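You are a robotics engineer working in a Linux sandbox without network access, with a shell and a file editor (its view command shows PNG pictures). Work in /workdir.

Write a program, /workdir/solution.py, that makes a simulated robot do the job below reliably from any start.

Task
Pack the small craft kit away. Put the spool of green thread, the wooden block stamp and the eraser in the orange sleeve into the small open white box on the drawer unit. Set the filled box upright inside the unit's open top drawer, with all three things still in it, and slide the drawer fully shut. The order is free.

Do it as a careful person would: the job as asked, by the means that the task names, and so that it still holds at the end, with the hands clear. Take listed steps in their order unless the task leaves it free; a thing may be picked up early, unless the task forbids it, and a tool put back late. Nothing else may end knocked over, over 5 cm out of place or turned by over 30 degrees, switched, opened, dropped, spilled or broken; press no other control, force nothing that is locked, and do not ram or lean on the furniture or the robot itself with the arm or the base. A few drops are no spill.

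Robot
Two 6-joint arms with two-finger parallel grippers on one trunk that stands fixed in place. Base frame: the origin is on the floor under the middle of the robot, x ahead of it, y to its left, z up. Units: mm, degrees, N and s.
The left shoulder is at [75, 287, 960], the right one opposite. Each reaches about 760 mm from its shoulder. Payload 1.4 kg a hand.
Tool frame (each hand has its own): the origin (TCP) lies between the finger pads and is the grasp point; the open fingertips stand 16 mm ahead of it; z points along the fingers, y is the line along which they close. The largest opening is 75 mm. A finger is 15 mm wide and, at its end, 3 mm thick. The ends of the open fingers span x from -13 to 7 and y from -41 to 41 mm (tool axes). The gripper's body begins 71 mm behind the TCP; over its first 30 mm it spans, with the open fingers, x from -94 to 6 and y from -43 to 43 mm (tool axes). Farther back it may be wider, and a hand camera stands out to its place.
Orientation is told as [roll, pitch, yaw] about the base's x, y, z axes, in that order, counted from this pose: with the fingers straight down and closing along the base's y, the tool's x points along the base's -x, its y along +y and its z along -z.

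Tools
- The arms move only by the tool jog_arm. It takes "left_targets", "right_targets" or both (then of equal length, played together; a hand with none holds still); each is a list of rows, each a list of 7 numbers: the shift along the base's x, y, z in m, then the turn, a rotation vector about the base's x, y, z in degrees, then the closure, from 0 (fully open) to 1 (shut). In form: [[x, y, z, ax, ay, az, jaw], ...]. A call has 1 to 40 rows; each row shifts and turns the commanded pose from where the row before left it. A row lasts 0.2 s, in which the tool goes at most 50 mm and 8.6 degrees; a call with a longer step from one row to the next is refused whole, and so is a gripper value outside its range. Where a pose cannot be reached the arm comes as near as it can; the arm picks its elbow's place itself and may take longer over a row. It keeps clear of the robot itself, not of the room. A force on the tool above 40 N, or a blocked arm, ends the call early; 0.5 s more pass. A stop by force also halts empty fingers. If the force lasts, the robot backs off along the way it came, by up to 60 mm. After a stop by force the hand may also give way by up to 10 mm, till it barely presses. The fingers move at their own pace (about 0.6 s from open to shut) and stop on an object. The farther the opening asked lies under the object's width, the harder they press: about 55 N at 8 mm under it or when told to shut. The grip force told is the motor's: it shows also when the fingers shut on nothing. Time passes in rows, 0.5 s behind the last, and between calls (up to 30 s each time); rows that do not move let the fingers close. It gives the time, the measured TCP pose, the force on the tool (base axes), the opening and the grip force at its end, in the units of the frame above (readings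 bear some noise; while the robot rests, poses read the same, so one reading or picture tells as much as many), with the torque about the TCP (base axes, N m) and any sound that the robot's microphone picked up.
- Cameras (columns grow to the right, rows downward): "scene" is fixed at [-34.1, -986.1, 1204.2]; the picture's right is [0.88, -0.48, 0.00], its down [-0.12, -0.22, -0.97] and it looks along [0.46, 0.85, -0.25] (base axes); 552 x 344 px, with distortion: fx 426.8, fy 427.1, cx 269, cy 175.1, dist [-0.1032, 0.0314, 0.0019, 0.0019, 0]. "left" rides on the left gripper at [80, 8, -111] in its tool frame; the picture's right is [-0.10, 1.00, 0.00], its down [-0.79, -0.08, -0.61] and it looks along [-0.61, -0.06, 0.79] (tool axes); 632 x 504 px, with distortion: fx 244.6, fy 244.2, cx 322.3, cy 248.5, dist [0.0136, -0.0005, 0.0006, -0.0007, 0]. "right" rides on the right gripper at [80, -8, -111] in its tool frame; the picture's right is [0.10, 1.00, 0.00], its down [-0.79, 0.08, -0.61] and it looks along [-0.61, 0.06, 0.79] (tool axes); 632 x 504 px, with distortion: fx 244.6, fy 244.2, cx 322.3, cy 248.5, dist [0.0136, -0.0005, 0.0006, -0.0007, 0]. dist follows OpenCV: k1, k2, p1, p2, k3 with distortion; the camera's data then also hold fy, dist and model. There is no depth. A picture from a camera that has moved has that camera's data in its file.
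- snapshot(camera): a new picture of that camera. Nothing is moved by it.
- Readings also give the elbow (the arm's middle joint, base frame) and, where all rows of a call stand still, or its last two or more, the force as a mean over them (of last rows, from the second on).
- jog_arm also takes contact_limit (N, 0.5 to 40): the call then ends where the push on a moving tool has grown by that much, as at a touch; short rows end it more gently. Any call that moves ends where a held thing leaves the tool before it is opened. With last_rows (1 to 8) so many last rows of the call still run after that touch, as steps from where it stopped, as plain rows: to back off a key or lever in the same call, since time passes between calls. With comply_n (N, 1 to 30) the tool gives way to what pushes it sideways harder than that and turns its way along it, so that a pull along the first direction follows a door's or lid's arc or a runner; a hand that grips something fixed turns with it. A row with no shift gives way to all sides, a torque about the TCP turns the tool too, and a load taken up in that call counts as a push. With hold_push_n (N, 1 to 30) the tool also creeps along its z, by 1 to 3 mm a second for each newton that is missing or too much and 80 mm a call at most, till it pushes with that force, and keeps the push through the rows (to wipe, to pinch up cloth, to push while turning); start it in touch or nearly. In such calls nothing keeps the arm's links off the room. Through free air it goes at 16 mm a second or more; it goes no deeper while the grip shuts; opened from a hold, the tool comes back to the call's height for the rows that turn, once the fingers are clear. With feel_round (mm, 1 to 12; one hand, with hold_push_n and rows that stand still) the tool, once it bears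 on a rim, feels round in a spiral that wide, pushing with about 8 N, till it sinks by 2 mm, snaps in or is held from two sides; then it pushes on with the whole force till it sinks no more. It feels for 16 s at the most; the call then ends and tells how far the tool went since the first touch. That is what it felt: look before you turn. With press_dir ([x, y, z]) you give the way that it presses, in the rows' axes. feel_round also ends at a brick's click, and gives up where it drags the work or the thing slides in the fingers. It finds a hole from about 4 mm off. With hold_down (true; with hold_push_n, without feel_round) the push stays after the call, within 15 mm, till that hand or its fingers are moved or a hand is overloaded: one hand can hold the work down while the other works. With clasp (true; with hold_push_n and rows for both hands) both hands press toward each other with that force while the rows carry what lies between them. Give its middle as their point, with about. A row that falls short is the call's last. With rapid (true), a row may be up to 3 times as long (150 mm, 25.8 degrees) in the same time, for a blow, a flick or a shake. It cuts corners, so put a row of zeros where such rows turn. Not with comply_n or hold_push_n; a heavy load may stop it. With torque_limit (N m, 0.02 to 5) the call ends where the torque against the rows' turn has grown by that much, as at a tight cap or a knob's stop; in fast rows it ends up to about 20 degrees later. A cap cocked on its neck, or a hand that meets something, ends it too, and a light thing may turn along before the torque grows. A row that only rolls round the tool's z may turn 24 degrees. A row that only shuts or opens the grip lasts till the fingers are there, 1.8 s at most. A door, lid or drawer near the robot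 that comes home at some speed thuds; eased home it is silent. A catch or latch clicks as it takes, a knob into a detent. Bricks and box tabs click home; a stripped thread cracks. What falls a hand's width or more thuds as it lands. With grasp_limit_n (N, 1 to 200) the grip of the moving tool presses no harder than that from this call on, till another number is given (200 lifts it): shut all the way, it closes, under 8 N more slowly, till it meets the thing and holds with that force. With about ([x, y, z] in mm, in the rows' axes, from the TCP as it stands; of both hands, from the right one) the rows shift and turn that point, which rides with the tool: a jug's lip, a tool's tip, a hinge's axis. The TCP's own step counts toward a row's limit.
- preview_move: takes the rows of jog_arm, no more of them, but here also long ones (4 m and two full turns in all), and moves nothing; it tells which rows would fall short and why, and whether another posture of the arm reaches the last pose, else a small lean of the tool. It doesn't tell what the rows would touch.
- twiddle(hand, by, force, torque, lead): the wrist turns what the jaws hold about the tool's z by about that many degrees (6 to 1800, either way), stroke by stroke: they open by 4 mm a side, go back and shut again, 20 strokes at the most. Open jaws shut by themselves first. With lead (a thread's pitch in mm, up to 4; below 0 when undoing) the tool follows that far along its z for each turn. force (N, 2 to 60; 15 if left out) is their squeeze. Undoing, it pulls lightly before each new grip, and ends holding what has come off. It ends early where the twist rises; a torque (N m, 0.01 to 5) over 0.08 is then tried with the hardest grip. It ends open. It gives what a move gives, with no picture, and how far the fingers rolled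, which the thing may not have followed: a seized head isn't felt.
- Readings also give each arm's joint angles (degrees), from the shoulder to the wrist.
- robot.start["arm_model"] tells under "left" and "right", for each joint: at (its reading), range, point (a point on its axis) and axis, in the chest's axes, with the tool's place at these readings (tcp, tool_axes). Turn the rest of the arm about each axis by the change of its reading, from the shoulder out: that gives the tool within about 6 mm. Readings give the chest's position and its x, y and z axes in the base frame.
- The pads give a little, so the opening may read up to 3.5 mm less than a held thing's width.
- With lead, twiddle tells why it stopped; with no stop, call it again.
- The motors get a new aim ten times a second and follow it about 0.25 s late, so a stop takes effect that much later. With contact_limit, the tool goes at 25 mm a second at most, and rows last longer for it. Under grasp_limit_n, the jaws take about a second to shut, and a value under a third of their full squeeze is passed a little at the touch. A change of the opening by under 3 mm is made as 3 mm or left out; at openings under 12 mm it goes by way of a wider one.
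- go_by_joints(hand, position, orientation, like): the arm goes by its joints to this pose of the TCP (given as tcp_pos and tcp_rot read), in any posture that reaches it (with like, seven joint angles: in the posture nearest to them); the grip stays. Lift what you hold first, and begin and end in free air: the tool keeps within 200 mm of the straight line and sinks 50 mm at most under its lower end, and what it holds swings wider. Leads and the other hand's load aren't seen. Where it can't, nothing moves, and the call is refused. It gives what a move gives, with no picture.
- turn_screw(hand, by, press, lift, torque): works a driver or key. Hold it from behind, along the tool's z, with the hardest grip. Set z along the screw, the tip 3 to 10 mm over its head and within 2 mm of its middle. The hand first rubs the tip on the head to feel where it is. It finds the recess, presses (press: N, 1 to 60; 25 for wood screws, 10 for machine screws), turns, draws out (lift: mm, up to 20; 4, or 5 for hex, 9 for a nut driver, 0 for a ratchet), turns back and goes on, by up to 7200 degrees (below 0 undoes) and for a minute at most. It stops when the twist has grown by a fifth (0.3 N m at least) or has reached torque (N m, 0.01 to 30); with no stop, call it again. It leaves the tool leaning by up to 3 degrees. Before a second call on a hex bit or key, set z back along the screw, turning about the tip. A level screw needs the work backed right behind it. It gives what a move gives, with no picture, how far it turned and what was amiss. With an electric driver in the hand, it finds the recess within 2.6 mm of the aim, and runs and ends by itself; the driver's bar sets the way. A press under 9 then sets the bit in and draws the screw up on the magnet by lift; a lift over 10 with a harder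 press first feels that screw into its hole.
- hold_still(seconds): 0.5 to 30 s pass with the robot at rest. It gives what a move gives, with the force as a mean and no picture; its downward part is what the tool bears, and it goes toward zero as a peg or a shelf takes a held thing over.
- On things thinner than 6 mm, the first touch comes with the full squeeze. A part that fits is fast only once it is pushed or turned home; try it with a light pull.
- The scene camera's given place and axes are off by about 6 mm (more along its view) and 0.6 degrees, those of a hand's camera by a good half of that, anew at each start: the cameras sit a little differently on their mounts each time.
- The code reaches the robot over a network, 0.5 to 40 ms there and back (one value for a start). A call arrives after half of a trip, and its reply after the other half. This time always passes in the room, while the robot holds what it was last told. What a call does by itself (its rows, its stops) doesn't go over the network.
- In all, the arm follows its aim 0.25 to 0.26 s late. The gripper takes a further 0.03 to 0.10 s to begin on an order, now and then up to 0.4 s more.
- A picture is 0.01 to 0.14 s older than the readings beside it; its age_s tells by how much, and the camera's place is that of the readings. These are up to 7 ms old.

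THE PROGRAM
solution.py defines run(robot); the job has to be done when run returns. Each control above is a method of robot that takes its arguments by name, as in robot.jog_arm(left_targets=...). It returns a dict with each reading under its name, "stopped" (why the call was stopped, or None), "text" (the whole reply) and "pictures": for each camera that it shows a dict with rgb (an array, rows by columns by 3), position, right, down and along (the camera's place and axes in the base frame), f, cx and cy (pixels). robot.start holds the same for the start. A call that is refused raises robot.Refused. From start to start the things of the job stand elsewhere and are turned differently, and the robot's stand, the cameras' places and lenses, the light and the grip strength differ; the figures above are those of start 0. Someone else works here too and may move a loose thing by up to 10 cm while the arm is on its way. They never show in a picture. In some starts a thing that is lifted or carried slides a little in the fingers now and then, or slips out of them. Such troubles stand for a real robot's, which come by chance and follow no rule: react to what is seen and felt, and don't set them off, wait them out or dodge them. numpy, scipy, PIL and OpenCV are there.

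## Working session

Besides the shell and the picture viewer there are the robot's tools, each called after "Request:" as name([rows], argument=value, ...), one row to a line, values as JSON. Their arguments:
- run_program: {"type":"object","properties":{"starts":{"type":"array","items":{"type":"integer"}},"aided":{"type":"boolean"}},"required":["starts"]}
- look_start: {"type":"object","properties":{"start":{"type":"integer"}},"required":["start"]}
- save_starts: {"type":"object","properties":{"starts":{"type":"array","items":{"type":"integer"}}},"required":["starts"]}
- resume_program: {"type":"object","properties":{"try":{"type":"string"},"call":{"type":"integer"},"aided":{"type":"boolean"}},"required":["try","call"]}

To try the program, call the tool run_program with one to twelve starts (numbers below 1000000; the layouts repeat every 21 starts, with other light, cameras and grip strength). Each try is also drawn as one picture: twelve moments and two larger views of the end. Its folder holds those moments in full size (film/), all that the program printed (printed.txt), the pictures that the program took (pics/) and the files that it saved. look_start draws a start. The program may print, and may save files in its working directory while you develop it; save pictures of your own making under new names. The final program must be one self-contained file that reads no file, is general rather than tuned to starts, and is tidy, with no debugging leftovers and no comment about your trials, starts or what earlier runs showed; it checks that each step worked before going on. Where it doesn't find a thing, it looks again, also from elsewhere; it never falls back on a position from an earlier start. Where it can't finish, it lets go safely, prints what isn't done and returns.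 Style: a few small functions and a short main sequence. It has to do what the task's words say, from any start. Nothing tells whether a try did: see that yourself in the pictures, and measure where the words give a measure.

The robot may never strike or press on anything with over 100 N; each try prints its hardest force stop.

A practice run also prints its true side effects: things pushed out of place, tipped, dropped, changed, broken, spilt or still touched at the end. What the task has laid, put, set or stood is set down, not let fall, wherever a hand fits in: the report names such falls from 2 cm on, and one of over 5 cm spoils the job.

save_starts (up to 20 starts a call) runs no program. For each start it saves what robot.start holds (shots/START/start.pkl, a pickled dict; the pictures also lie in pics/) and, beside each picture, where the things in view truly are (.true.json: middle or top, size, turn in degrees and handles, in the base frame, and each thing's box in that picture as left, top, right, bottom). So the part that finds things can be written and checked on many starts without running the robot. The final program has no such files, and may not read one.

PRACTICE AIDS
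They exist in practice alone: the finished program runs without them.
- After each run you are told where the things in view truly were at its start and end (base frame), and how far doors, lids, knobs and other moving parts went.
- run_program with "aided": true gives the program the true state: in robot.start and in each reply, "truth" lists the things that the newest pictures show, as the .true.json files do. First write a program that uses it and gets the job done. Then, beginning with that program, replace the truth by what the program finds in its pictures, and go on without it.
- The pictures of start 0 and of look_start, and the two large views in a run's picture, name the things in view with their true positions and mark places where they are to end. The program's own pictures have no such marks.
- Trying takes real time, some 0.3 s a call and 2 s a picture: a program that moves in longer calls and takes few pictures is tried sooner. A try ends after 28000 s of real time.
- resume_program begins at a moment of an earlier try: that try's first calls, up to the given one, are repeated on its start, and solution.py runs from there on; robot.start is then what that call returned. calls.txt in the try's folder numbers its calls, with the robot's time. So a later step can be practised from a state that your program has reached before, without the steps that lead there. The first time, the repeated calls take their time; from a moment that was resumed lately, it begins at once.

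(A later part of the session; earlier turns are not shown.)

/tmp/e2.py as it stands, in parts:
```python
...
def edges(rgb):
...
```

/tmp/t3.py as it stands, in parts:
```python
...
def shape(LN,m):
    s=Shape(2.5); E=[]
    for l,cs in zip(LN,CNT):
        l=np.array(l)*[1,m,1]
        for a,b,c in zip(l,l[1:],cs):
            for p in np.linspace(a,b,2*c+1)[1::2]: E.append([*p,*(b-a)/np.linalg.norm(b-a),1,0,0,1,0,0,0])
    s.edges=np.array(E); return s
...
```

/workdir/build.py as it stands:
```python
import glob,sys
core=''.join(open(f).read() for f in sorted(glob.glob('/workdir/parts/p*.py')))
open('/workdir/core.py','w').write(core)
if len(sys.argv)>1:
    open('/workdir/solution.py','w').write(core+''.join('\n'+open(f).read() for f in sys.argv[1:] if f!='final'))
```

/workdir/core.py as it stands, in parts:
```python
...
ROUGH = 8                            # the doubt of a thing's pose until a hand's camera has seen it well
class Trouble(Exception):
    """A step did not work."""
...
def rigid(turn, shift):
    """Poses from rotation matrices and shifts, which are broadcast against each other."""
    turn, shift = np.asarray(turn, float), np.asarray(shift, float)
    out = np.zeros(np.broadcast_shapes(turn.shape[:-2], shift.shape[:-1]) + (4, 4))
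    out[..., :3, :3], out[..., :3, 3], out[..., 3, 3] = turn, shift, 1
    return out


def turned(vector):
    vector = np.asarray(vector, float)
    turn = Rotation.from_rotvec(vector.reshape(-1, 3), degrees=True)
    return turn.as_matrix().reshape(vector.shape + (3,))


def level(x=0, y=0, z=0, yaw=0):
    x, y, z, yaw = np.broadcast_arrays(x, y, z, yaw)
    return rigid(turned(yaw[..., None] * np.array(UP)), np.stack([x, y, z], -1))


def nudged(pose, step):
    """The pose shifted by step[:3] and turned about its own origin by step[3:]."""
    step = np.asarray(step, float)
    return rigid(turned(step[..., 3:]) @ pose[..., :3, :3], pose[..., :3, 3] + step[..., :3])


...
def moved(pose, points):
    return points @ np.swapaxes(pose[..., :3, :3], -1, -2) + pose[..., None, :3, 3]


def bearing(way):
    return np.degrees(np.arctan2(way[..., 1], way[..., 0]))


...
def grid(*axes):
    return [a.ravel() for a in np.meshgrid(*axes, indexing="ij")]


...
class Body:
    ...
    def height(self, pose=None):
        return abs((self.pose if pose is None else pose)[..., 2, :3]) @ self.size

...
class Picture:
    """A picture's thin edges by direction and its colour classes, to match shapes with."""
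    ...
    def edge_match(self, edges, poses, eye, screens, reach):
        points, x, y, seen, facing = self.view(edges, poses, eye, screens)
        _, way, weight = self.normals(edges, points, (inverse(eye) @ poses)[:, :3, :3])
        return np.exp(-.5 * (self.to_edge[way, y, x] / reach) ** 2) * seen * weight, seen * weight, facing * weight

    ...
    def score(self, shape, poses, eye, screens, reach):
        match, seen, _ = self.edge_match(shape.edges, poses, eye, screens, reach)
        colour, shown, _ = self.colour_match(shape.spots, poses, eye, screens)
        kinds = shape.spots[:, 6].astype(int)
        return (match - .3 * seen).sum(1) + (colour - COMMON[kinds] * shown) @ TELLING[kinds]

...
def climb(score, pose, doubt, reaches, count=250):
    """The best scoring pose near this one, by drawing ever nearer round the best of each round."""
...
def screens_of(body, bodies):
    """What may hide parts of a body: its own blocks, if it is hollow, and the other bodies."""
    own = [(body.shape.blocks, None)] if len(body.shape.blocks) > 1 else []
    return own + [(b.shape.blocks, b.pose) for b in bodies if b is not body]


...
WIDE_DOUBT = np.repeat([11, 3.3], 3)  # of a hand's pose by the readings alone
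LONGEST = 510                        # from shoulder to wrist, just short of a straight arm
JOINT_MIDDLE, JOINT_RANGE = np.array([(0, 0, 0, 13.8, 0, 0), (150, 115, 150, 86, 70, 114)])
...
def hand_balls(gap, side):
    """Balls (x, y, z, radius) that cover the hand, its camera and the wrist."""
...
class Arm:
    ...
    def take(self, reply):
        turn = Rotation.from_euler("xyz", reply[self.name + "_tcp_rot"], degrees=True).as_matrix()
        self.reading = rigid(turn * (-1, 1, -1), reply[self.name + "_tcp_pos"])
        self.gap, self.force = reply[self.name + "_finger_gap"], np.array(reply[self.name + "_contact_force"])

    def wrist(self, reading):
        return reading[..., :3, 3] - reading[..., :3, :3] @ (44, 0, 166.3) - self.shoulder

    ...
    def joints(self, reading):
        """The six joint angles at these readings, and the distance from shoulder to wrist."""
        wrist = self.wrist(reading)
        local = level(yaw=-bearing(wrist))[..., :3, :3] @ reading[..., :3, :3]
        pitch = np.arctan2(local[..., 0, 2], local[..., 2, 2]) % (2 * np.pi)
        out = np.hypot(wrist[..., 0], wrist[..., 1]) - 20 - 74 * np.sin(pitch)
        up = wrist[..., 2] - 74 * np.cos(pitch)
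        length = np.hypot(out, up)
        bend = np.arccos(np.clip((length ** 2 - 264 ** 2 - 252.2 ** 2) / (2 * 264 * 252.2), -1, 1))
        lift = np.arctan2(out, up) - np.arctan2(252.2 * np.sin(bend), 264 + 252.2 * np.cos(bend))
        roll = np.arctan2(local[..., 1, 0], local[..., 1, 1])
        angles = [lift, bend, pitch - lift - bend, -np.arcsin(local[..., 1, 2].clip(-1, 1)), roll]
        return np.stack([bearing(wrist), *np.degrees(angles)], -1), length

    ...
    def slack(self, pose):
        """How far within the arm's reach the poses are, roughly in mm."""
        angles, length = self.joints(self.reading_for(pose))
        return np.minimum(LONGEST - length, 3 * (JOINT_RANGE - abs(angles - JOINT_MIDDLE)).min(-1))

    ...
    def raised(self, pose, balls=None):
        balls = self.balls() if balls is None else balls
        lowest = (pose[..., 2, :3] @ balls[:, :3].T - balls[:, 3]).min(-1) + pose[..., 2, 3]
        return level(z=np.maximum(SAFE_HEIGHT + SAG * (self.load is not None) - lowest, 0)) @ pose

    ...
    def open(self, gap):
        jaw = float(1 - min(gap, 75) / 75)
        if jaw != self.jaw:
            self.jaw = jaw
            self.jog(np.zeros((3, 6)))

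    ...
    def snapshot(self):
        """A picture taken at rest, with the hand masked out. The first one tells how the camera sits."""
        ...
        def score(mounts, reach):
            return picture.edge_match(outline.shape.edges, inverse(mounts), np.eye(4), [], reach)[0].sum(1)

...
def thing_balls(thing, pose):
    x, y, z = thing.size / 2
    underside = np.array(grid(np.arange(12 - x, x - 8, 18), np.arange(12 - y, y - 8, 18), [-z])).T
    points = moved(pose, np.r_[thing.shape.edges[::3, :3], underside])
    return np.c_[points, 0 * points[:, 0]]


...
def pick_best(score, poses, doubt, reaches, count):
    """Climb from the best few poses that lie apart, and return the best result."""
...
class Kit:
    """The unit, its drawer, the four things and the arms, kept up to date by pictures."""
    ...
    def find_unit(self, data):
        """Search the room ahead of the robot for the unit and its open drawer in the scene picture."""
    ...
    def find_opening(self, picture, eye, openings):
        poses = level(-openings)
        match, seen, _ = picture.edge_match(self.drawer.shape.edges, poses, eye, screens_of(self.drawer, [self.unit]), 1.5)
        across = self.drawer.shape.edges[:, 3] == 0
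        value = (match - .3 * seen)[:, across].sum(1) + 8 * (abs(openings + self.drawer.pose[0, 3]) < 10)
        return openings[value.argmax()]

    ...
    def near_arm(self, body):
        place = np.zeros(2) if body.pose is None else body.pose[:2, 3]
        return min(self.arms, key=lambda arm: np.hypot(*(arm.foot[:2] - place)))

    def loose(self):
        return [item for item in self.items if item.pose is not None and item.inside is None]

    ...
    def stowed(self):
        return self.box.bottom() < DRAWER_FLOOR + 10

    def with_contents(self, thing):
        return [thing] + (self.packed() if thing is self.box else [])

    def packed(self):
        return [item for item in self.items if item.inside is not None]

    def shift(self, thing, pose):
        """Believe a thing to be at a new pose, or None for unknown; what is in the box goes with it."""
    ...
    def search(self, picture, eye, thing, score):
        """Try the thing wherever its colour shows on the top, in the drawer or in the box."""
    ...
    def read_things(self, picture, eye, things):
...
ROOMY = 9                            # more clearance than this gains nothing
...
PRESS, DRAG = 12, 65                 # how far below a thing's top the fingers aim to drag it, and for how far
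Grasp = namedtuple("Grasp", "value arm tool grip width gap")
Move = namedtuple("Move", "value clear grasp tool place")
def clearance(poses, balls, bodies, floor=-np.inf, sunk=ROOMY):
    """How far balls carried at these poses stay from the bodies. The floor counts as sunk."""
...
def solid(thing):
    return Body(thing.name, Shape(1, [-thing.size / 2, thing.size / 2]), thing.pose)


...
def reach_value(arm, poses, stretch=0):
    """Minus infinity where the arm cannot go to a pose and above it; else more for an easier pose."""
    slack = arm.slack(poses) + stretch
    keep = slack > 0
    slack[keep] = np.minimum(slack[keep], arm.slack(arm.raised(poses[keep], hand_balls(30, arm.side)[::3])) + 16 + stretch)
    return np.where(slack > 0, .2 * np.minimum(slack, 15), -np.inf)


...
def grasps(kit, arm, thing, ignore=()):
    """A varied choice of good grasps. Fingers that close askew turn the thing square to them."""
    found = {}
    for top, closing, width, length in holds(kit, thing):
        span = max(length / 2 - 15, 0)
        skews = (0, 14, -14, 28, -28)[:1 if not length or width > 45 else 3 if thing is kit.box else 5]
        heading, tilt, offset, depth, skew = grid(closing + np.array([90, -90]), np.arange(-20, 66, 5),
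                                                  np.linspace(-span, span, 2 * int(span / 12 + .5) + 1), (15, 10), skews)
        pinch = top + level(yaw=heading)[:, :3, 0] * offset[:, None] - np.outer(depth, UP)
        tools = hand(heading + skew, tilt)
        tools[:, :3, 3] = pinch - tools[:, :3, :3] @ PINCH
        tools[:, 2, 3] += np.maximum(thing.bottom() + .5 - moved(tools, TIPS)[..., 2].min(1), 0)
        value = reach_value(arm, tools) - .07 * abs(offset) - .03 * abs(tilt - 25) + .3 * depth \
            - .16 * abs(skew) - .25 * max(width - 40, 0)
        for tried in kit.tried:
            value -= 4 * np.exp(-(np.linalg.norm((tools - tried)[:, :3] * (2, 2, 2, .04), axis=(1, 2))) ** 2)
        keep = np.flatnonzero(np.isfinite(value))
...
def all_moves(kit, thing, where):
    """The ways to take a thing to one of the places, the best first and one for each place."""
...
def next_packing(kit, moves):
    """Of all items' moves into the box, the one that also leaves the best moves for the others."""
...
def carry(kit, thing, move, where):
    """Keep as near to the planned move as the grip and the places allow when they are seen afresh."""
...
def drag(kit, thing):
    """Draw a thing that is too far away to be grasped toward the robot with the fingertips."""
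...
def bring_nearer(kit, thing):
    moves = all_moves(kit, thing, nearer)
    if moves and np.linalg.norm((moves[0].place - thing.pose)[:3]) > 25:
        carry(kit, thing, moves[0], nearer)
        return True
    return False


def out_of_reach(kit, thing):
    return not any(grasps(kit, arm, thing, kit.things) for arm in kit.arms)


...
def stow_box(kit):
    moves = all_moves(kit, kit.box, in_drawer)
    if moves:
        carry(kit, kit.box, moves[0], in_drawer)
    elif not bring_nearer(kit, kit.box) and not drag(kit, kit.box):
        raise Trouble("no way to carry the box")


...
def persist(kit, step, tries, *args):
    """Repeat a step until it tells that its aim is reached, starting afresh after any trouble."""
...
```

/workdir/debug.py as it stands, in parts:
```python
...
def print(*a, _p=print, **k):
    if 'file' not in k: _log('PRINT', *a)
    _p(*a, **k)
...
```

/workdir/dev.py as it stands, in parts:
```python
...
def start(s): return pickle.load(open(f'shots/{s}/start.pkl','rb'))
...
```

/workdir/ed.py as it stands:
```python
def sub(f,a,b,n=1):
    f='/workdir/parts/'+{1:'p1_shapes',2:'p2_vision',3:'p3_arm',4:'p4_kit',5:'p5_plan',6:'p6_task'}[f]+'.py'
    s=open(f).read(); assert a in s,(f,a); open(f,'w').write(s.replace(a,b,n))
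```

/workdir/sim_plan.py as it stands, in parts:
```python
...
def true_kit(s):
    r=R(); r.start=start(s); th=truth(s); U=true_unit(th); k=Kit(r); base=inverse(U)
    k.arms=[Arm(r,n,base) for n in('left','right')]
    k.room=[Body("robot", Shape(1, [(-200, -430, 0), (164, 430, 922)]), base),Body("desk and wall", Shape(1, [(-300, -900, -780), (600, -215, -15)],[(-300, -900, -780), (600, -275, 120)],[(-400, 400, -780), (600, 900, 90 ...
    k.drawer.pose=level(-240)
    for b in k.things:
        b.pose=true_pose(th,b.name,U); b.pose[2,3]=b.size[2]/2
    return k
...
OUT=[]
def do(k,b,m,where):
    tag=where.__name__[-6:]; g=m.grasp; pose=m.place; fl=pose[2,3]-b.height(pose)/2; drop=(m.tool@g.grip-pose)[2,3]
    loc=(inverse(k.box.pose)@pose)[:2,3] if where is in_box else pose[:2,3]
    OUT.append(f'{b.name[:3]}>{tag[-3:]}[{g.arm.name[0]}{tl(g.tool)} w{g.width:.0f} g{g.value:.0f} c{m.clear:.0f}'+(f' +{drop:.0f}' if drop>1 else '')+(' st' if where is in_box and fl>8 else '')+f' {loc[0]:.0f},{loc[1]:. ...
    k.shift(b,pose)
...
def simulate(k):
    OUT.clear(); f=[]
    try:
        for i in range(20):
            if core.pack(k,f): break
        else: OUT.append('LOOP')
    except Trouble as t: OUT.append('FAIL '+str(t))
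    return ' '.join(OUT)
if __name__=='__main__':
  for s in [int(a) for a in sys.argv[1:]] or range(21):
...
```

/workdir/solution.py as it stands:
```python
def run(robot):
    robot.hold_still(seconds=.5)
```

```bash
cd /workdir && python - <<'EOF'
from ed import sub
sub(4, '''    def find_unit(self, data):
        """Search the room ahead of the robot for the unit and its open drawer in the scene picture."""
        picture = Picture(data)
''', '''    def find_unit(self):
        """Search a scene picture for the unit and its open drawer. Tells whether they were found."""
        picture = Picture(self.robot.snapshot(camera="scene")["pictures"]["scene"])
''')
sub(4, '''        pose = pick_best(score, poses[np.argsort(-rough)[:400]], (12, 12, 8, .4, .4, 3), (4, 3, 3, 2, 2, 1.5, 1.2, 1), 5)
''', '''        likely = poses[np.argsort(-rough)[:400]]
        pose = pick_best(score, likely, (12, 12, 8, .4, .4, 3), (4, 3, 3, 2, 2, 1.5, 1.2, 1), 5)
        if score(pose[None], 1)[0] < 65:
            return False
''')
sub(4, '''        self.read_things(picture, eye, self.things)

''', '''        self.read_things(picture, eye, self.things)
        return True

''')
sub(6, '''        kit.find_unit(robot.start["pictures"]["scene"])
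''', '''        persist(kit, Kit.find_unit, 5)
''')
EOF
python build.py; awk 'length>120' core.py | wc -l; awk 'length>120 {print FILENAME":"FNR": "$0}' parts/*.py | cut -c7-; python - <<'EOF'
import ast,re
src=open('/workdir/core.py').read()
names=set()
for n in ast.walk(ast.parse(src)):
    if isinstance(n,(ast.FunctionDef,ast.ClassDef)): names.add(n.name)
    if isinstance(n,ast.Name): names.add(n.id)
    if isinstance(n,ast.Attribute) and isinstance(n.ctx,ast.Store): names.add(n.attr)
    if isinstance(n,ast.arg): names.add(n.arg)
print([n for n in names if len(re.findall(r'\b'+n+r'\b',src))<2])
for f in ast.walk(ast.parse(src)):
    if isinstance(f,ast.FunctionDef):
        st={n.id for n in ast.walk(f) if isinstance(n,ast.Name) and isinstance(n.ctx,ast.Store)}|{a.arg for a in f.args.args}
        ld={n.id for n in ast.walk(f) if isinstance(n,ast.Name) and isinstance(n.ctx,ast.Load)}
        if st-ld-{'_','self'}: print(f.name,st-ld)
EOF
```

```text
17
p3_arm.py:113:         turn = turned((0, 0, angles[0])) @ turned((0, pitches[2], 0)) @ turned((angles[4], 0, 0)) @ turned((0, 0, angles[5]))
p4_kit.py:65:         match, seen, _ = picture.edge_match(self.drawer.shape.edges, poses, eye, screens_of(self.drawer, [self.unit]), 1.5)
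p4_kit.py:117:             floors = [(self.box.pose @ level(z=z - 19.5), 56, 41) for z in (0, 12, 27)] + floors * (thing.inside is None)
p4_kit.py:213:         slid = [climb(score, start, (4, 2, 4, 2.5, 7, 2.5), (6, 5, 4, 3, 2, 2, 1.5, 1.5, 1.2), 200) for start in swivels]
p4_kit.py:238:         priors.update({item: self.box.pose @ insides[item] for item in self.packed() if item in insides and self.box.seen})
p4_kit.py:243:             [arm.pose, self.unit.pose, self.drawer.pose] + [priors[t] if t.doubt < ROUGH and t in priors else t.pose for t in seen],
p5_plan.py:41:     slack[keep] = np.minimum(slack[keep], arm.slack(arm.raised(poses[keep], hand_balls(30, arm.side)[::3])) + 16 + stretch)
p5_plan.py:53:         return [(top + s * way * (width / 2 - 1.5), bearing(way), 3, length) for way, width, length in ways for s in (1, -1)]
p5_plan.py:73:                                                   np.linspace(-span, span, 2 * int(span / 12 + .5) + 1), (15, 10), skews)
p5_plan.py:192:             stacked = -3 if (item, other) == (kit.stamp, kit.eraser) else -6 if other is kit.eraser and kit.stamp not in kit.packed() else -25
p5_plan.py:197:                 after = np.maximum(after, np.where(clear > 3, later.value + np.minimum(clear - min(later.clear, ROOMY), 0), -25))
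p5_plan.py:235:     turn, tilt, roll, offset = grid(np.arange(-15, 16, 5), np.arange(40, 89, 3), (0, 45, -45, 90, -90), np.arange(-44, 45, 3))
p5_plan.py:240:     value = reach_value(arm, poses) - .4 * abs(offset - (far_edge + 10) * (thing is not kit.box)) - .05 * (abs(turn) + tilt)
p5_plan.py:253:     heading, tilt, roll, y = grid(np.arange(-90, 91, 10), np.arange(-20, 66, 7), (0, 45, -45, 90, -90), np.arange(-120, 121, 30))
p5_plan.py:260:         value = reach_value(arm, start) - .01 * (abs(y) + abs(roll) + np.hypot(*arm.foot[:2])) + 4 * poses[:, 0, 2] - .3 * sloping
p5_plan.py:270:             keep, worth = keep[good], (.03 * way + 12 * (way == -front) + value[keep] + .5 * np.minimum(clear, 12))[good]
p6_task.py:80:     if np.linalg.norm((thing.pose - before)[:3, 3]) > 12 or abs(turn) > 12 or abs(thing.height() - thing.height(before)) > 3:
['staticmethod', 'Exception', 'next', 'force', 'property', 'run']
```

```bash
cd /workdir && python - <<'EOF'
from ed import sub
sub(3, '''        turn = turned((0, 0, angles[0])) @ turned((0, pitches[2], 0)) @ turned((angles[4], 0, 0)) @ turned((0, 0, angles[5]))
        out, up = np.sin(np.radians([pitches, pitches + 90])) @ (264, 252.2, 74)
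        return rigid(turn, self.shoulder + turned((0, 0, angles[0])) @ (20 + out, 0, up) + turn @ (44, 0, 166.3))
''', '''        swing = turned((0, 0, angles[0]))
        turn = swing @ turned((0, pitches[2], 0)) @ turned((angles[4], 0, 0)) @ turned((0, 0, angles[5]))
        out, up = np.sin(np.radians([pitches, pitches + 90])) @ (UPPER_ARM, FOREARM, 74)
        return rigid(turn, self.shoulder + swing @ (20 + out, 0, up) + turn @ FROM_WRIST)
''')
sub(3, '''reading[..., :3, :3] @ (44, 0, 166.3) - self.shoulder''', '''reading[..., :3, :3] @ FROM_WRIST - self.shoulder''')
sub(3, '''        bend = np.arccos(np.clip((length ** 2 - 264 ** 2 - 252.2 ** 2) / (2 * 264 * 252.2), -1, 1))
        lift = np.arctan2(out, up) - np.arctan2(252.2 * np.sin(bend), 264 + 252.2 * np.cos(bend))
''', '''        bend = np.arccos(np.clip((length ** 2 - UPPER_ARM ** 2 - FOREARM ** 2) / (2 * UPPER_ARM * FOREARM), -1, 1))
        lift = np.arctan2(out, up) - np.arctan2(FOREARM * np.sin(bend), UPPER_ARM + FOREARM * np.cos(bend))
''')
sub(3, '''LONGEST = 510 ''', '''UPPER_ARM, FOREARM = 264, 252.2
FROM_WRIST = (44, 0, 166.3)          # to the TCP, in the tool's frame
LONGEST = 510 ''')
sub(3, '''        self.gap, self.force = reply[self.name + "_finger_gap"], np.array(reply[self.name + "_contact_force"])
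''', '''        self.gap = reply[self.name + "_finger_gap"]
''')
sub(4, '''        poses = level(-openings)
        match, seen, _ = picture.edge_match(self.drawer.shape.edges, poses, eye, screens_of(self.drawer, [self.unit]), 1.5)
''', '''        screens = screens_of(self.drawer, [self.unit])
        match, seen, _ = picture.edge_match(self.drawer.shape.edges, level(-openings), eye, screens, 1.5)
''')
sub(4, '''            floors = [(self.box.pose @ level(z=z - 19.5), 56, 41) for z in (0, 12, 27)] + floors * (thing.inside is None)
''', '''            layers = [(self.box.pose @ level(z=z - 19.5), 56, 41) for z in (0, 12, 27)]
            floors = layers + floors if thing.inside is None else layers
''')
sub(4, '''        slid = [climb(score, start, (4, 2, 4, 2.5, 7, 2.5), (6, 5, 4, 3, 2, 2, 1.5, 1.5, 1.2), 200) for start in swivels]
''', '''        slid = [climb(score, start, (4, 2, 4, 2.5, 7, 2.5), (6, 5, 4, 3, 2, 2, 1.5, 1.5, 1.2), 200)
                for start in swivels]
''')
sub(4, '''        priors.update({item: self.box.pose @ insides[item] for item in self.packed() if item in insides and self.box.seen})
        seen = [thing for thing in resting if thing.seen]
        bodies = [self.unit, self.drawer] + seen
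''', '''        if self.box.seen:
            priors.update({item: self.box.pose @ insides[item] for item in self.packed() if item in insides})
        seen = [thing for thing in resting if thing.seen]
        bodies = [self.unit, self.drawer] + seen
        expected = [priors[t] if t.doubt < ROUGH and t in priors else t.pose for t in seen]
''')
sub(4, '''            [arm.pose, self.unit.pose, self.drawer.pose] + [priors[t] if t.doubt < ROUGH and t in priors else t.pose for t in seen],
''', '''            [arm.pose, self.unit.pose, self.drawer.pose] + expected,
''')
sub(5, '''    slack[keep] = np.minimum(slack[keep], arm.slack(arm.raised(poses[keep], hand_balls(30, arm.side)[::3])) + 16 + stretch)
''', '''    above = arm.raised(poses[keep], hand_balls(30, arm.side)[::3])
    slack[keep] = np.minimum(slack[keep], arm.slack(above) + 16 + stretch)
''')
sub(5, '''        return [(top + s * way * (width / 2 - 1.5), bearing(way), 3, length) for way, width, length in ways for s in (1, -1)]
''', '''        return [(top + s * way * (width / 2 - 1.5), bearing(way), 3, length)
                for way, width, length in ways for s in (1, -1)]
''')
sub(5, '''        heading, tilt, offset, depth, skew = grid(closing + np.array([90, -90]), np.arange(-20, 66, 5),
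                                                  np.linspace(-span, span, 2 * int(span / 12 + .5) + 1), (15, 10), skews)
''', '''        offsets = np.linspace(-span, span, 2 * int(span / 12 + .5) + 1)
        heading, tilt, offset, depth, skew = grid(closing + np.array([90, -90]), np.arange(-20, 66, 5),
                                                  offsets, (15, 10), skews)
''')
sub(5, '''            stacked = -3 if (item, other) == (kit.stamp, kit.eraser) else -6 if other is kit.eraser and kit.stamp not in kit.packed() else -25
            after = np.full(len(poses), min(stacked + moves[other][0].grasp.value, -1) if moves[other] else -25.)
''', '''            after = np.full(len(poses), -25.)
            if moves[other] and other is kit.eraser and kit.stamp not in kit.packed():     # it can go on the stamp
                after[:] = min(moves[other][0].grasp.value - (3 if item is kit.stamp else 6), -1)
''')
sub(5, '''                after = np.maximum(after, np.where(clear > 3, later.value + np.minimum(clear - min(later.clear, ROOMY), 0), -25))
''', '''                cramped = np.minimum(clear - min(later.clear, ROOMY), 0)
                after = np.maximum(after, np.where(clear > 3, later.value + cramped, -25))
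''')
sub(5, '''    turn, tilt, roll, offset = grid(np.arange(-15, 16, 5), np.arange(40, 89, 3), (0, 45, -45, 90, -90), np.arange(-44, 45, 3))
''', '''    turn, tilt, roll, offset = grid(np.arange(-15, 16, 5), np.arange(40, 89, 3), ROLLS, np.arange(-44, 45, 3))
''')
sub(5, '''    value = reach_value(arm, poses) - .4 * abs(offset - (far_edge + 10) * (thing is not kit.box)) - .05 * (abs(turn) + tilt)
''', '''    best_offset = 0 if thing is kit.box else far_edge + 10
    value = reach_value(arm, poses) - .4 * abs(offset - best_offset) - .05 * (abs(turn) + tilt)
''')
sub(5, '''    heading, tilt, roll, y = grid(np.arange(-90, 91, 10), np.arange(-20, 66, 7), (0, 45, -45, 90, -90), np.arange(-120, 121, 30))
''', '''    heading, tilt, roll, y = grid(np.arange(-90, 91, 10), np.arange(-20, 66, 7), ROLLS, np.arange(-120, 121, 30))
''')
sub(5, '''Grasp = namedtuple(''', '''ROLLS = (0, 45, -45, 90, -90)        # of the shut fingers when they push or drag
Grasp = namedtuple(''')
sub(5, '''        value = reach_value(arm, start) - .01 * (abs(y) + abs(roll) + np.hypot(*arm.foot[:2])) + 4 * poses[:, 0, 2] - .3 * sloping
''', '''        value = reach_value(arm, start) + 4 * poses[:, 0, 2] - .3 * sloping
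        value -= .01 * (abs(y) + abs(roll) + np.hypot(*arm.foot[:2]))
''')
sub(5, '''            keep, worth = keep[good], (.03 * way + 12 * (way == -front) + value[keep] + .5 * np.minimum(clear, 12))[good]
''', '''            worth = .03 * way + 12 * (way == -front) + value[keep] + .5 * np.minimum(clear, 12)
            keep, worth = keep[good], worth[good]
''')
sub(6, '''    if np.linalg.norm((thing.pose - before)[:3, 3]) > 12 or abs(turn) > 12 or abs(thing.height() - thing.height(before)) > 3:
''', '''    shift, tipped = np.linalg.norm((thing.pose - before)[:3, 3]), abs(thing.height() - thing.height(before)) > 3
    if shift > 12 or abs(turn) > 12 or tipped:
''')
EOF
python build.py; awk 'length>120' core.py | wc -l; grep -n "\.force" core.py debug.py; timeout 570 python sim_plan.py 2>&1 | cut -c1-260
```

```text
0
0 box>rer[l60 w3 g-8 c11 73,85] spo>box[r50 w28 g-1 c9 -30,-18] sta>box[l40 w32 g-1 c6 24,0] era>box[l55 w22 g-1 c10 st 24,0] box>wer[l30 w3 g0 c12 -100,-15] 5s
1 box>rer[l55 w3 g-2 c28 73,17] spo>box[r60 w28 g-1 c8 24,-6] sta>rer[l65 w32 g-7 c10 40,130] box>rer[l55 w3 g-1 c15 73,-17] sta>box[l40 w32 g-1 c6 -30,-0] era>box[l60 w22 g-2 c7 st -26,-0] box>wer[r45 w3 g-0 c17 -112,45] 7s
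2 era>box[l15 w22 g-0 c8 -24,6] spo>box[l55 w28 g-1 c9 36,-0] sta>box[l30 w32 g0 c9 st -24,6] box>wer[l25 w3 g0 c10 -124,0] 3s
3 DRAG-spo spo>box[r60 w28 g-5 c8 30,24] sta>rer[r50 w32 g-4 c10 40,-152] sta>box[r40 w32 g-0 c6 -24,6] era>box[l60 w22 g-1 c10 st -24,6] box>wer[l40 w3 g-0 c12 -112,-45] 5s
4 box>rer[r50 w3 g-1 c27 73,0] sta>box[r45 w32 g-7 c6 18,0] spo>box[r55 w28 g-1 c9 +6 -36,6] era>rer[l50 w22 g-4 c10 40,130] era>box[r55 w22 g-1 c10 st 22,0] box>wer[r45 w3 g-0 c24 -88,45] 5s
5 sta>box[l40 w32 g-1 c6 -24,12] spo>box[l30 w28 g0 c9 30,-6] era>box[l40 w22 g-0 c10 st -20,11] box>wer[l35 w3 g-0 c26 -136,-60] 3s
6 era>box[l10 w62 g-6 c8 0,24] spo>box[l55 w28 g-1 c10 -12,-24] sta>box[l30 w54 g-4 c10 st 0,24] box>wer[l25 w3 g0 c10 -112,0] 3s
7 box>rer[r60 w3 g-3 c28 73,34] sta>rer[r65 w32 g-2 c9 40,-109] era>rer[l45 w22 g-0 c10 40,152] sta>box[r60 w32 g-6 c2 +12 12,12] spo>rer[r55 w28 g-1 c11 40,-65] era>box[l60 w22 g-2 c10 st 8,11] spo>box[r50 w28 g-1 c2 +6 -36,-18] box>wer[l55 w3 g-3 c17 -124,-4
8 sta>box[r40 w32 g-0 c6 18,0] spo>box[r55 w28 g-1 c7 -36,-12] era>box[r45 w22 g-0 c10 st 22,-0] box>wer[r40 w3 g-0 c11 -112,45] 4s
9 box>rer[r55 w3 g-4 c18 73,34] spo>box[r40 w28 g-0 c12 -36,0] sta>box[r25 w32 g-2 c9 24,0] era>box[r55 w22 g-2 c10 st 20,0] box>wer[r35 w3 g-0 c15 -124,45] 6s
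10 era>box[l25 w22 g0 c9 -24,0] spo>box[l55 w28 g-1 c9 30,-18] sta>box[l30 w32 g0 c10 st -24,0] box>wer[l25 w3 g0 c11 -124,60] 3s
11 DRAG-spo box>rer[r50 w3 g-1 c15 193,-119] sta>rer[r40 w32 g-0 c10 40,-152] era>rer[l50 w22 g-1 c10 40,-43] sta>box[r50 w32 g-1 c3 18,-6] era>box[r60 w22 g-1 c9 st 18,-6] spo>box[r55 w28 g-1 c6 +6 -30,0] box>wer[r50 w3 g-1 c13 -112,-45] 7s
12 DRAG-box DRAG-spo box>rer[l60 w3 g-3 c9 133,51] sta>rer[r60 w32 g-1 c10 40,-22] era>rer[l40 w62 g-6 c10 40,152] spo>rer[r55 w28 g-1 c13 40,87] spo>box[l60 w28 g-1 c8 +6 -6,6] DRAG-sta box>rer[l60 w3 g-2 c19 73,17] sta>rer[r35 w32 g-0 c10 40,-152] era>rer[r6
13 box>rer[r40 w3 g-0 c27 73,34] sta>box[r40 w32 g-0 c9 12,-12] era>rer[l50 w62 g-6 c10 40,152] spo>box[r55 w28 g-2 c8 -36,0] era>box[r35 w22 g-2 c10 st 12,-8] box>wer[r35 w3 g-0 c15 -124,45] 5s
14 era>box[l25 w22 g0 c9 -24,6] sta>box[l25 w32 g0 c9 st -23,2] spo>box[l45 w28 g-0 c10 36,0] box>wer[l25 w3 g0 c10 -112,0] 4s
15 spo>box[l30 w28 g0 c11 -36,-6] sta>box[l25 w32 g0 c9 24,0] era>box[l25 w22 g0 c9 st 24,0] box>wer[l25 w3 g0 c11 -124,60] 5s
16 DRAG-spo spo>box[r50 w28 g-1 c9 -30,18] box>rer[r50 w3 g-2 c27 173,-51] sta>rer[r30 w54 g-4 c10 40,-152] era>rer[l50 w62 g-6 c10 40,-65] sta>box[r50 w32 g-6 c3 24,-0] era>box[r50 w22 g-1 c10 st 24,-0] box>wer[r55 w3 g-1 c17 -112,45] 5s
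17 box>rer[l25 w3 g0 c27 73,0] sta>box[r25 w32 g-5 c9 24,0] box>rer[r25 w3 g0 c27 73,-34] era>rer[l45 w62 g-6 c10 40,87] spo>box[r55 w28 g-1 c8 -36,6] era>box[r30 w22 g0 c10 st 24,-0] box>wer[r25 w3 g0 c14 -124,15] 6s
18 sta>box[r40 w32 g-3 c4 +6 -24,-6] spo>box[r55 w28 g-2 c9 30,6] era>box[l50 w22 g-1 c10 st -24,-6] box>wer[l45 w3 g-0 c14 -112,-30] 4s
19 spo>box[l40 w28 g-0 c10 30,12] sta>box[l30 w32 g0 c7 -18,-0] era>box[l30 w22 g0 c10 st -17,-4] box>wer[l35 w3 g-0 c13 -112,-45] 4s
20 box>rer[r55 w3 g-1 c16 73,0] spo>box[r55 w28 g-1 c9 36,-6] sta>box[r25 w32 g0 c9 -24,-0] era>box[l30 w22 g0 c10 st -24,-0] box>wer[r25 w3 g0 c18 -136,15] 7s
```

```bash
cd /workdir && python sim_plan.py 7 12 12 12; for d in runs/0{14,15,19,24}_*; do s=${d##*start}; if [ $((s%21)) = 12 ] || [ $((s%21)) = 7 ]; then python sm.py $((10#${d:5:3})) $s | cut -c1-200; fi; done
```

```text
7 box>rer[r60 w3 g-3 c28 73,34] sta>rer[r65 w32 g-2 c9 40,-109] era>rer[l45 w22 g-0 c10 40,152] sta>box[r60 w32 g-6 c2 +12 12,12] spo>rer[r55 w28 g-1 c11 40,-65] era>box[l60 w22 g-2 c10 st 8,11] spo>box[r50 w28 g-1 c2 +6 -36,-18] box>wer[l55 w3 g-3 c16 -136,-30] 10s
12 DRAG-box DRAG-spo box>rer[l60 w3 g-3 c9 133,51] sta>rer[r60 w32 g-1 c10 40,-22] era>rer[l40 w62 g-6 c10 40,152] spo>rer[r55 w28 g-1 c13 40,87] spo>box[l60 w28 g-1 c8 +6 -6,6] DRAG-sta box>rer[l60 w3 g-2 c19 73,17] sta>rer[r35 w32 g-0 c10 40,-152] era>rer[r60 w22 g-1 c10 40,-87] sta>box[r60 w32 g-2 c6 +36 30,-12] era>rer[r30 w22 g0 c10 40,-152] box>rer[r45 w3 g-3 c22 73,-34] DRAG-era box>rer[r45 w3 g-1 c22 73,-68] era>rer[r40 w22 g-1 c9 40,-152] DRAG-era era>rer[r40 w22 g-1 c9 40,-152] box>rer[r50 w3 g-2 c27 73,-34] LOOP 29s
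12 DRAG-box DRAG-spo box>rer[l60 w3 g-3 c9 133,51] sta>rer[r60 w32 g-1 c10 40,-22] era>rer[l40 w62 g-6 c10 40,152] spo>rer[r55 w28 g-1 c13 40,87] spo>box[l60 w28 g-1 c8 +6 -6,6] DRAG-sta box>rer[l60 w3 g-2 c19 73,17] sta>rer[r35 w32 g-0 c10 40,-152] era>rer[r60 w22 g-1 c10 40,-87] sta>box[r60 w32 g-2 c6 +36 30,-12] era>rer[r30 w22 g0 c10 40,-152] box>rer[r45 w3 g-3 c22 73,-34] DRAG-era box>rer[r45 w3 g-1 c22 73,-68] era>rer[r40 w22 g-1 c9 40,-152] DRAG-era era>rer[r40 w22 g-1 c9 40,-152] box>rer[r50 w3 g-2 c27 73,-34] LOOP 28s
12 DRAG-box DRAG-spo box>rer[l60 w3 g-3 c9 133,51] sta>rer[r60 w32 g-1 c10 40,-22] era>rer[l40 w62 g-6 c10 40,152] spo>rer[r55 w28 g-1 c13 40,87] spo>box[l50 w28 g-1 c8 +6 -24,-6] sta>box[l60 w32 g-2 c3 +36 24,-18] box>rer[l50 w3 g-8 c32 73,17] era>rer[r60 w22 g-1 c10 40,-152] era>box[l65 w22 g-9 c5 +36 24,24] box>wer[r45 w3 g-0 c14 -112,-45] 15s
014_start112 
  1|box>rer r t60 w3 g-2 c28 
  6|sta>rer r t60 w32 g-4 c10 L10:stae(11,2,2 y-2) 
  11|era>rer l t40 w22 g-0 c10 
  17|sta>box r t60 w32 g-2 c2 
  22|spo>rer r t55 w28 g-1 c26 
  27|era>box l t60 w22 g-2 c9 
  32|box>rer r t60 w3 g-3 c10 
  37|spo>box r t50 w28 g-1 c3 
  43|box>wer r t60 w3 g-5 c8 !#288 heard: click <52|The kit is packed away.> [ 454| 623] 
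014_start117 
  1|DRAG box 
  4|DRAG spool 
  8|box>rer l t55 w3 g-3 c22 
  13|sta>rer r t50 w32 g-1 c10 
  18|DRAG spool L19:box? L20:box? 
  21|DRAG box 
  24|era>rer r t50 w22 g-4 c10 
  29|spo>rer r t50 w28 g-1 c10 
  34|sta>box l t50 w32 g-1 c5 
  39|box>rer l t60 w3 g-9 c14 
  44|era>rer r t65 w22 g-6 c10 L46:spo? L47:spo? L48:spo? L49:spo? 
  50|spo>box r t45 w28 g-2 c5 
  55|era>box r t50 w22 g-1 c9 
  61|box>wer l t55 w3 g-1 c15 L68:stae(-7,-1,12 y-0) !#413 heard: click <70|The kit is packed away.> [ 680| 882] 
019_start154 
  3|box>rer r t60 w3 g-2 c28 
  8|sta>rer r t65 w32 g-4 c10 
  13|era>rer l t45 w22 g-0 c10 <14|Starting afresh: the eraser lies elsewhere now> 
  15|era>rer l t65 w22 g-6 c10 
  20|sta>box r t60 w32 g-2 c2 
  25|spo>rer r t60 w28 g-1 c22 L29:spoe(11,-0,-1 y0) 
  30|era>box l t65 w22 g-3 c6 
  35|box>rer r t60 w3 g-4 c10 L39:boxe(5,-2,15 y-1) 
  40|spo>box r t50 w28 g-1 c2 
  46|box>wer r t55 w3 g-10 c17 L49:boxe(2,9,15 y2) L50:boxe(2,6,15 y0) L51:stae(6,25,-0 y-2) !#326 heard: click <55|The kit is packed away.> [ 484| 775] 
019_start159 L1:corr[-21.1, -7.9, -6.4] 
  1|DRAG box 
  4|sta>rer r t50 w32 g-1 c10 L5:corr[-18.6, -20.2, -9.8] L11:corr[-15.0, -12.7, -19.8] 
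  11|DRAG spool L12:spo? <12|Starting afresh: the spool is not where it was> 
  14|era>rer r t60 w22 g-5 c10 L15:corr[13.5, 10.6, 0.4] 
  19|box>rer l t50 w3 g-8 c16 L23:boxe(10,2,1 y-0) 
  24|spo>rer r t55 w28 g-1 c10 
  29|sta>box l t50 w32 g-8 c6 
  34|era>box l t60 w22 g-1 c10 
  39|box>rer l t50 w3 g-2 c14 
  44|spo>box l t35 w28 g-1 c3 
  51|box>wer l t50 w3 g-2 c26 L58:corr[2.7, -9.4, 15.7] L60:boxe(11,-0,1 y0),spoe(12,1,-0 y0) !#385 heard: click <62|The kit is packed away.> [ 580| 852] 
```

```bash
cd /workdir && cat > /tmp/e1.py <<'EOF'
import sys; sys.path.insert(0,'/workdir')
from sim_plan import *
import core
for s in [int(a) for a in sys.argv[1:]]:
    k=true_kit(s); t=time.time(); OUT.clear()
    for i in range(4):
        if not k.stowed(): core.stow_box(k)
    pre=' '.join(OUT)
    print(s,pre,'|',simulate(k),f'{time.time()-t:.0f}s',flush=True)
EOF
(python /tmp/e1.py 7 12 0 1 3 4 9 11 > /tmp/o1.txt &) ; python /tmp/e1.py 13 16 17 18 20 2 5 6 8; sleep 20; cat /tmp/o1.txt; python - <<'EOF'
import sys; sys.path.insert(0,'/workdir')
from sim_plan import *
for s in range(21):
    k=true_kit(s); print(s,[a.foot[:2].round().tolist() for a in k.arms], [(b.name[:3],*b.pose[:2,3].round().astype(int).tolist()) for b in k.things])
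EOF
```

```text
13 box>wer[r40 w3 g-0 c16 -112,45] | sta>box[r25 w32 g-1 c9 12,6] era>rer[l50 w62 g-6 c10 40,-43] spo>box[r55 w28 g-2 c6 -36,-12] era>box[r25 w22 g0 c9 12,6] 3s
16 box>wer[l30 w3 g0 c27 -88,-45] | DRAG-spo sta>rer[r30 w54 g-4 c10 40,-152] sta>box[r15 w32 g-5 c6 -24,-0] era>rer[l50 w62 g-6 c10 40,-130] spo>box[r45 w28 g-1 c9 30,12] era>box[r25 w22 g0 c9 -20,-1] 6s
17 box>wer[l25 w3 g0 c12 -112,-30] | era>rer[l45 w62 g-6 c10 40,-43] spo>rer[r55 w28 g-1 c20 40,-109] spo>box[l45 w28 g-0 c10 -36,-12] sta>box[r30 w32 g-5 c8 18,0] era>box[r25 w22 g0 c9 22,0] 9s
18 box>wer[l45 w3 g-0 c14 -124,-45] | sta>box[r5 w32 g-2 c10 24,0] spo>box[r50 w28 g-1 c6 -36,-18] era>box[l25 w22 g0 c9 20,0] 4s
20 box>wer[r55 w3 g-1 c17 -136,60] | sta>box[r25 w32 g0 c9 -24,-0] spo>box[r55 w28 g-2 c10 36,0] era>box[l25 w22 g0 c9 -20,-0] 4s
2 box>wer[l25 w3 g0 c11 -124,60] | spo>rer[l55 w28 g-1 c15 120,109] spo>box[l15 w28 g-0 c7 36,0] sta>box[l15 w32 g-0 c10 -24,0] era>box[l25 w22 g0 c9 -20,0] 6s
5 box>wer[l35 w3 g-0 c26 -136,-45] | spo>box[l30 w28 g0 c9 -36,-6] sta>box[l30 w32 g0 c8 18,0] era>box[l25 w22 g0 c9 18,0] 3s
6 box>wer[l25 w3 g0 c12 -112,-30] | era>box[l15 w22 g-0 c8 -24,-6] spo>box[l45 w28 g-1 c9 36,12] sta>rer[l25 w54 g-3 c10 100,0] sta>box[l5 w32 g-1 c9 -24,-10] 4s
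8 box>wer[r40 w3 g-0 c11 -112,45] | sta>box[r15 w32 g-0 c10 18,0] spo>box[r55 w28 g-1 c7 -36,-12] era>box[l25 w22 g0 c9 22,0] 5s
7 box>wer[r50 w3 g-2 c19 -136,45] | sta>rer[r65 w32 g-2 c10 40,65] era>rer[l45 w22 g-0 c10 40,152] sta>box[r55 w32 g-4 c5 +6 24,18] era>box[l35 w22 g-2 c9 20,17] spo>box[r55 w28 g-1 c2 -18,-18] 8s
12 DRAG-box box>wer[l55 w3 g-1 c14 -112,-45] | DRAG-spo era>rer[r55 w22 g-3 c10 40,-22] spo>rer[r55 w28 g-1 c12 100,-152] spo>box[r45 w28 g-0 c6 30,18] sta>box[r35 w32 g-1 c5 -24,6] era>box[r35 w22 g-0 c10 -20,5] 10s
0 box>wer[l60 w3 g-8 c8 -112,-45] | sta>box[r25 w32 g-2 c8 18,0] spo>box[r45 w28 g-2 c9 -36,-12] era>box[l55 w22 g-1 c10 18,0] 3s
1 box>wer[l55 w3 g-2 c17 -112,-45] | sta>box[r25 w32 g-2 c3 -24,-12] spo>box[r45 w28 g-0 c8 36,12] era>box[l50 w22 g-1 c9 -20,-11] 3s
3 box>wer[l40 w3 g-0 c24 -88,-60] | DRAG-spo spo>rer[r60 w28 g-5 c31 40,-152] sta>rer[r50 w32 g-4 c10 40,-65] sta>box[r30 w32 g0 c7 24,6] era>box[l50 w22 g-1 c10 24,6] spo>box[r30 w28 g0 c7 -30,12] 8s
4 box>wer[r50 w3 g-1 c24 -88,45] | sta>box[r45 w32 g-6 c5 24,0] era>rer[l50 w22 g-4 c10 40,152] spo>box[r45 w28 g-1 c11 -36,0] era>box[l25 w22 g-1 c9 20,0] 3s
9 box>wer[r55 w3 g-4 c17 -112,45] | sta>box[r10 w32 g-1 c10 24,0] spo>box[r35 w28 g-0 c10 -36,-12] era>box[r60 w22 g-2 c10 20,0] 4s
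11 box>wer[r35 w3 g-0 c13 -112,30] | DRAG-spo sta>box[r35 w32 g-1 c10 6,-0] era>rer[l50 w22 g-1 c10 40,152] spo>box[r45 w28 g-2 c9 -42,-0] era>box[l25 w22 g0 c9 7,4] 5s
0 [[-471.0, 330.0], [-471.0, -270.0]] [('box', 202, 29), ('sta', 31, -27), ('era', 177, 155), ('spo', 168, -84)]
1 [[-521.0, 280.0], [-521.0, -320.0]] [('box', 127, -6), ('sta', 31, -130), ('era', 115, 148), ('spo', 103, -148)]
2 [[-326.0, 250.0], [-751.0, -175.0]] [('box', 145, 59), ('sta', 30, -97), ('era', 194, 177), ('spo', 258, -99)]
3 [[-471.0, 280.0], [-471.0, -320.0]] [('box', 73, -27), ('sta', 204, -147), ('era', 136, 124), ('spo', 273, -123)]
4 [[-521.0, 330.0], [-521.0, -270.0]] [('box', 97, 11), ('sta', 35, -147), ('era', 149, 126), ('spo', 128, -146)]
5 [[-326.0, 250.0], [-751.0, -175.0]] [('box', 220, -9), ('sta', 89, -160), ('era', 196, 116), ('spo', 41, -64)]
6 [[-326.0, 250.0], [-751.0, -175.0]] [('box', 121, 66), ('sta', 84, -141), ('era', 104, 152), ('spo', 263, -42)]
7 [[-571.0, 330.0], [-571.0, -270.0]] [('box', 76, -18), ('sta', 103, -118), ('era', 52, 188), ('spo', 103, -188)]
8 [[-421.0, 330.0], [-421.0, -270.0]] [('box', 156, 3), ('sta', 19, -14), ('era', 71, 162), ('spo', 250, -151)]
9 [[-471.0, 380.0], [-471.0, -220.0]] [('box', 184, 35), ('sta', 35, -173), ('era', 87, 152), ('spo', 143, -162)]
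10 [[-326.0, 250.0], [-751.0, -175.0]] [('box', 65, 127), ('sta', 51, -173), ('era', 185, 133), ('spo', 250, -126)]
11 [[-471.0, 330.0], [-471.0, -270.0]] [('box', 78, -42), ('sta', 110, -163), ('era', 158, 118), ('spo', 202, -4)]
12 [[-521.0, 330.0], [-521.0, -270.0]] [('box', 204, 82), ('sta', 25, -116), ('era', 50, 90), ('spo', 185, -44)]
13 [[-471.0, 380.0], [-471.0, -220.0]] [('box', 149, -33), ('sta', 68, -155), ('era', 141, 135), ('spo', 221, -142)]
14 [[-227.0, 300.0], [-651.0, -124.0]] [('box', 116, -8), ('sta', 23, -141), ('era', 193, 132), ('spo', 253, -102)]
15 [[-326.0, 149.0], [-751.0, -275.0]] [('box', 37, 80), ('sta', 35, -151), ('era', 170, 49), ('spo', 238, -29)]
16 [[-471.0, 280.0], [-471.0, -320.0]] [('box', 57, 26), ('sta', 95, -132), ('era', 153, 62), ('spo', 202, -56)]
17 [[-421.0, 330.0], [-421.0, -270.0]] [('box', 65, 86), ('sta', 94, -169), ('era', 183, 73), ('spo', 243, -76)]
18 [[-421.0, 330.0], [-421.0, -270.0]] [('box', 161, 25), ('sta', 66, -104), ('era', 87, 144), ('spo', 185, -64)]
19 [[-326.0, 250.0], [-751.0, -175.0]] [('box', 218, 25), ('sta', 70, 3), ('era', 88, 135), ('spo', 168, -107)]
20 [[-421.0, 330.0], [-421.0, -270.0]] [('box', 207, 4), ('sta', 27, -112), ('era', 90, 108), ('spo', 259, -151)]
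```

```bash
cd /workdir && cat > mc.py <<'EOF'
# offline Monte-Carlo of the packing policy: python mc.py POLICY first_seed n_seeds [layouts]
import os; os.environ['OMP_NUM_THREADS']=os.environ['OPENBLAS_NUM_THREADS']='1'
from sim_plan import *
import sim_plan, core, re
from multiprocessing import Pool
G=dict()
def shove(k,b,r):
    for _ in range(200):
        d=r.uniform(40,100); a=r.uniform(0,360)
        p=nudged(b.pose,(d*np.cos(np.radians(a)),d*np.sin(np.radians(a)),0,0,0,r.uniform(-40,40)))
        pts=moved(p,b.shape.edges[:,:3])
        if pts[:,0].min()>3 and abs(pts[:,1]).max()<195 and pts[:,0].max()<400 and clearance(p[None],thing_balls(b,np.eye(4)),[solid(o) for o in k.things if o not in k.with_contents(b) and o.pose[2,3]>0])[0]>5:
            if np.linalg.norm(p[:2,3]-k.near_arm(b).foot[:2])<max(720,np.linalg.norm(b.pose[:2,3]-k.near_arm(b).foot[:2])):
                k.shift(b,p); OUT.append('SHOVE-'+b.name[:3]); return
def do2(k,b,m,where):
    r=G['r']; G['n']+=1
    if G['n']==G['at'] and b.inside is None and b.pose[2,3]>0: shove(k,b,r); return
    do(k,b,m,where); k.shift(b,nudged(b.pose,(*r.normal(0,1.3,2),0,0,0,r.normal(0,2))))
core.carry=do2
def one(a):
    s,seed=a; r=np.random.default_rng(seed*100+s); core.RNG.bit_generator.state=np.random.default_rng(seed).bit_generator.state
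    G.update(r=r,n=0,at=r.integers(1,5) if seed%3 else -1); k=true_kit(s)
    for b in k.things: k.shift(b,nudged(b.pose,(*r.normal(0,1.5,2),0,0,0,r.normal(0,1.5))))
    try: return s,seed,simulate(k)
    except Exception as e: return s,seed,' '.join(OUT)+' CRASH '+repr(e)
def cost(t):
    steps=re.findall(r'(\w+)>(\w+)\[\w(-?\d+) w\d+ g(-?\d+) c(\d+)(?: \+(\d+))?',t)
    return dict(n=len(steps),drag=t.count('DRAG'),tight=sum(int(x[4])<5 for x in steps),poor=sum(int(x[3])<-5 for x in steps),d12=sum(x[5]=='12' for x in steps),
                drop=sum(int(x[5] or 0)>15 for x in steps),fail=int(any(w in t for w in('LOOP','FAIL','CRASH'))),first=int(not re.search(r'box>wer\[[^]]*\]$',t)))
if __name__=='__main__':
    if sys.argv[1]!='-': exec(open('/workdir/policies.py').read()); core.pack_one=globals()[sys.argv[1]]
    jobs=[(s,seed) for s in [int(a) for a in sys.argv[4:]] or range(21) for seed in range(int(sys.argv[2]),int(sys.argv[2])+int(sys.argv[3]))]
    with Pool(2) as p: res=p.map(one,jobs,1)
    open(f'/tmp/mc_{sys.argv[1]}.txt','w').write('\n'.join(f'{s} {seed} {t}' for s,seed,t in res))
    cs=[cost(t) for _,_,t in res]; print(sys.argv[1],len(cs),{k:sum(c[k] for c in cs) for k in cs[0]},'bad',[(s,seed) for (s,seed,_),c in zip(res,cs) if c['fail'] or c['drop']])
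EOF
cat > policies.py <<'EOF'
def make(mode):
    def pack_one(kit, fetched):
        for thing in [kit.box] + kit.loose():
            if out_of_reach(kit, thing) and core.drag(kit, thing):
                return
        moves = {item: all_moves(kit, item, in_box) for item in kit.loose()}
        item, move, value = next_packing(kit, moves)
        if value < -6 * len(moves) - 2 or (mode == 3 and not kit.stowed()):
            awkward = [other for other in moves if not moves[other] or moves[other][0].value < -8]
            if not kit.stowed() and (mode in (1, 3) or kit.box in fetched):
                stow = all_moves(kit, kit.box, in_drawer)
                if stow:
                    core.carry(kit, kit.box, stow[0], in_drawer)
                    return
            for thing in [kit.box] * (item is None or not kit.stowed()) + awkward:
                if thing not in fetched and core.bring_nearer(kit, thing):
                    fetched.append(thing)
                    return
        fetched.clear()
        if item is not None:
            core.carry(kit, item, move, in_box)
        elif not any(core.drag(kit, thing) for thing in moves):
            raise Trouble("no way to pack the " + ", ".join(i.name for i in moves))
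    return pack_one
P1,P2,P3=make(1),make(2),make(3)
EOF
(for p in - P1 P2 P3; do python mc.py $p 0 6; done > /tmp/mc_out.txt 2>&1 &) ; sleep 575; cat /tmp/mc_out.txt
```

```text
- 126 {'n': 683, 'drag': 50, 'tight': 36, 'poor': 68, 'd12': 15, 'drop': 8, 'fail': 10, 'first': 10} bad [(5, 5), (6, 1), (6, 4), (7, 1), (8, 2), (12, 0), (12, 1), (12, 2), (12, 3), (12, 4), (14, 4), (14, 5), (15, 2), (16, 2), (16, 5), (19, 4)]
```

```bash
sleep 570; cat /tmp/mc_out.txt
```

```text
- 126 {'n': 683, 'drag': 50, 'tight': 36, 'poor': 68, 'd12': 15, 'drop': 8, 'fail': 10, 'first': 10} bad [(5, 5), (6, 1), (6, 4), (7, 1), (8, 2), (12, 0), (12, 1), (12, 2), (12, 3), (12, 4), (14, 4), (14, 5), (15, 2), (16, 2), (16, 5), (19, 4)]
P1 126 {'n': 578, 'drag': 32, 'tight': 29, 'poor': 44, 'd12': 5, 'drop': 1, 'fail': 7, 'first': 80} bad [(3, 3), (5, 5), (6, 4), (8, 2), (14, 4), (14, 5), (15, 2), (19, 4)]
```

```bash
sleep 400; cat /tmp/mc_out.txt
```

```text
- 126 {'n': 683, 'drag': 50, 'tight': 36, 'poor': 68, 'd12': 15, 'drop': 8, 'fail': 10, 'first': 10} bad [(5, 5), (6, 1), (6, 4), (7, 1), (8, 2), (12, 0), (12, 1), (12, 2), (12, 3), (12, 4), (14, 4), (14, 5), (15, 2), (16, 2), (16, 5), (19, 4)]
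P1 126 {'n': 578, 'drag': 32, 'tight': 29, 'poor': 44, 'd12': 5, 'drop': 1, 'fail': 7, 'first': 80} bad [(3, 3), (5, 5), (6, 4), (8, 2), (14, 4), (14, 5), (15, 2), (19, 4)]
P2 126 {'n': 648, 'drag': 39, 'tight': 23, 'poor': 57, 'd12': 1, 'drop': 0, 'fail': 9, 'first': 44} bad [(5, 5), (6, 1), (6, 4), (7, 5), (8, 2), (14, 4), (14, 5), (15, 2), (19, 4)]
```

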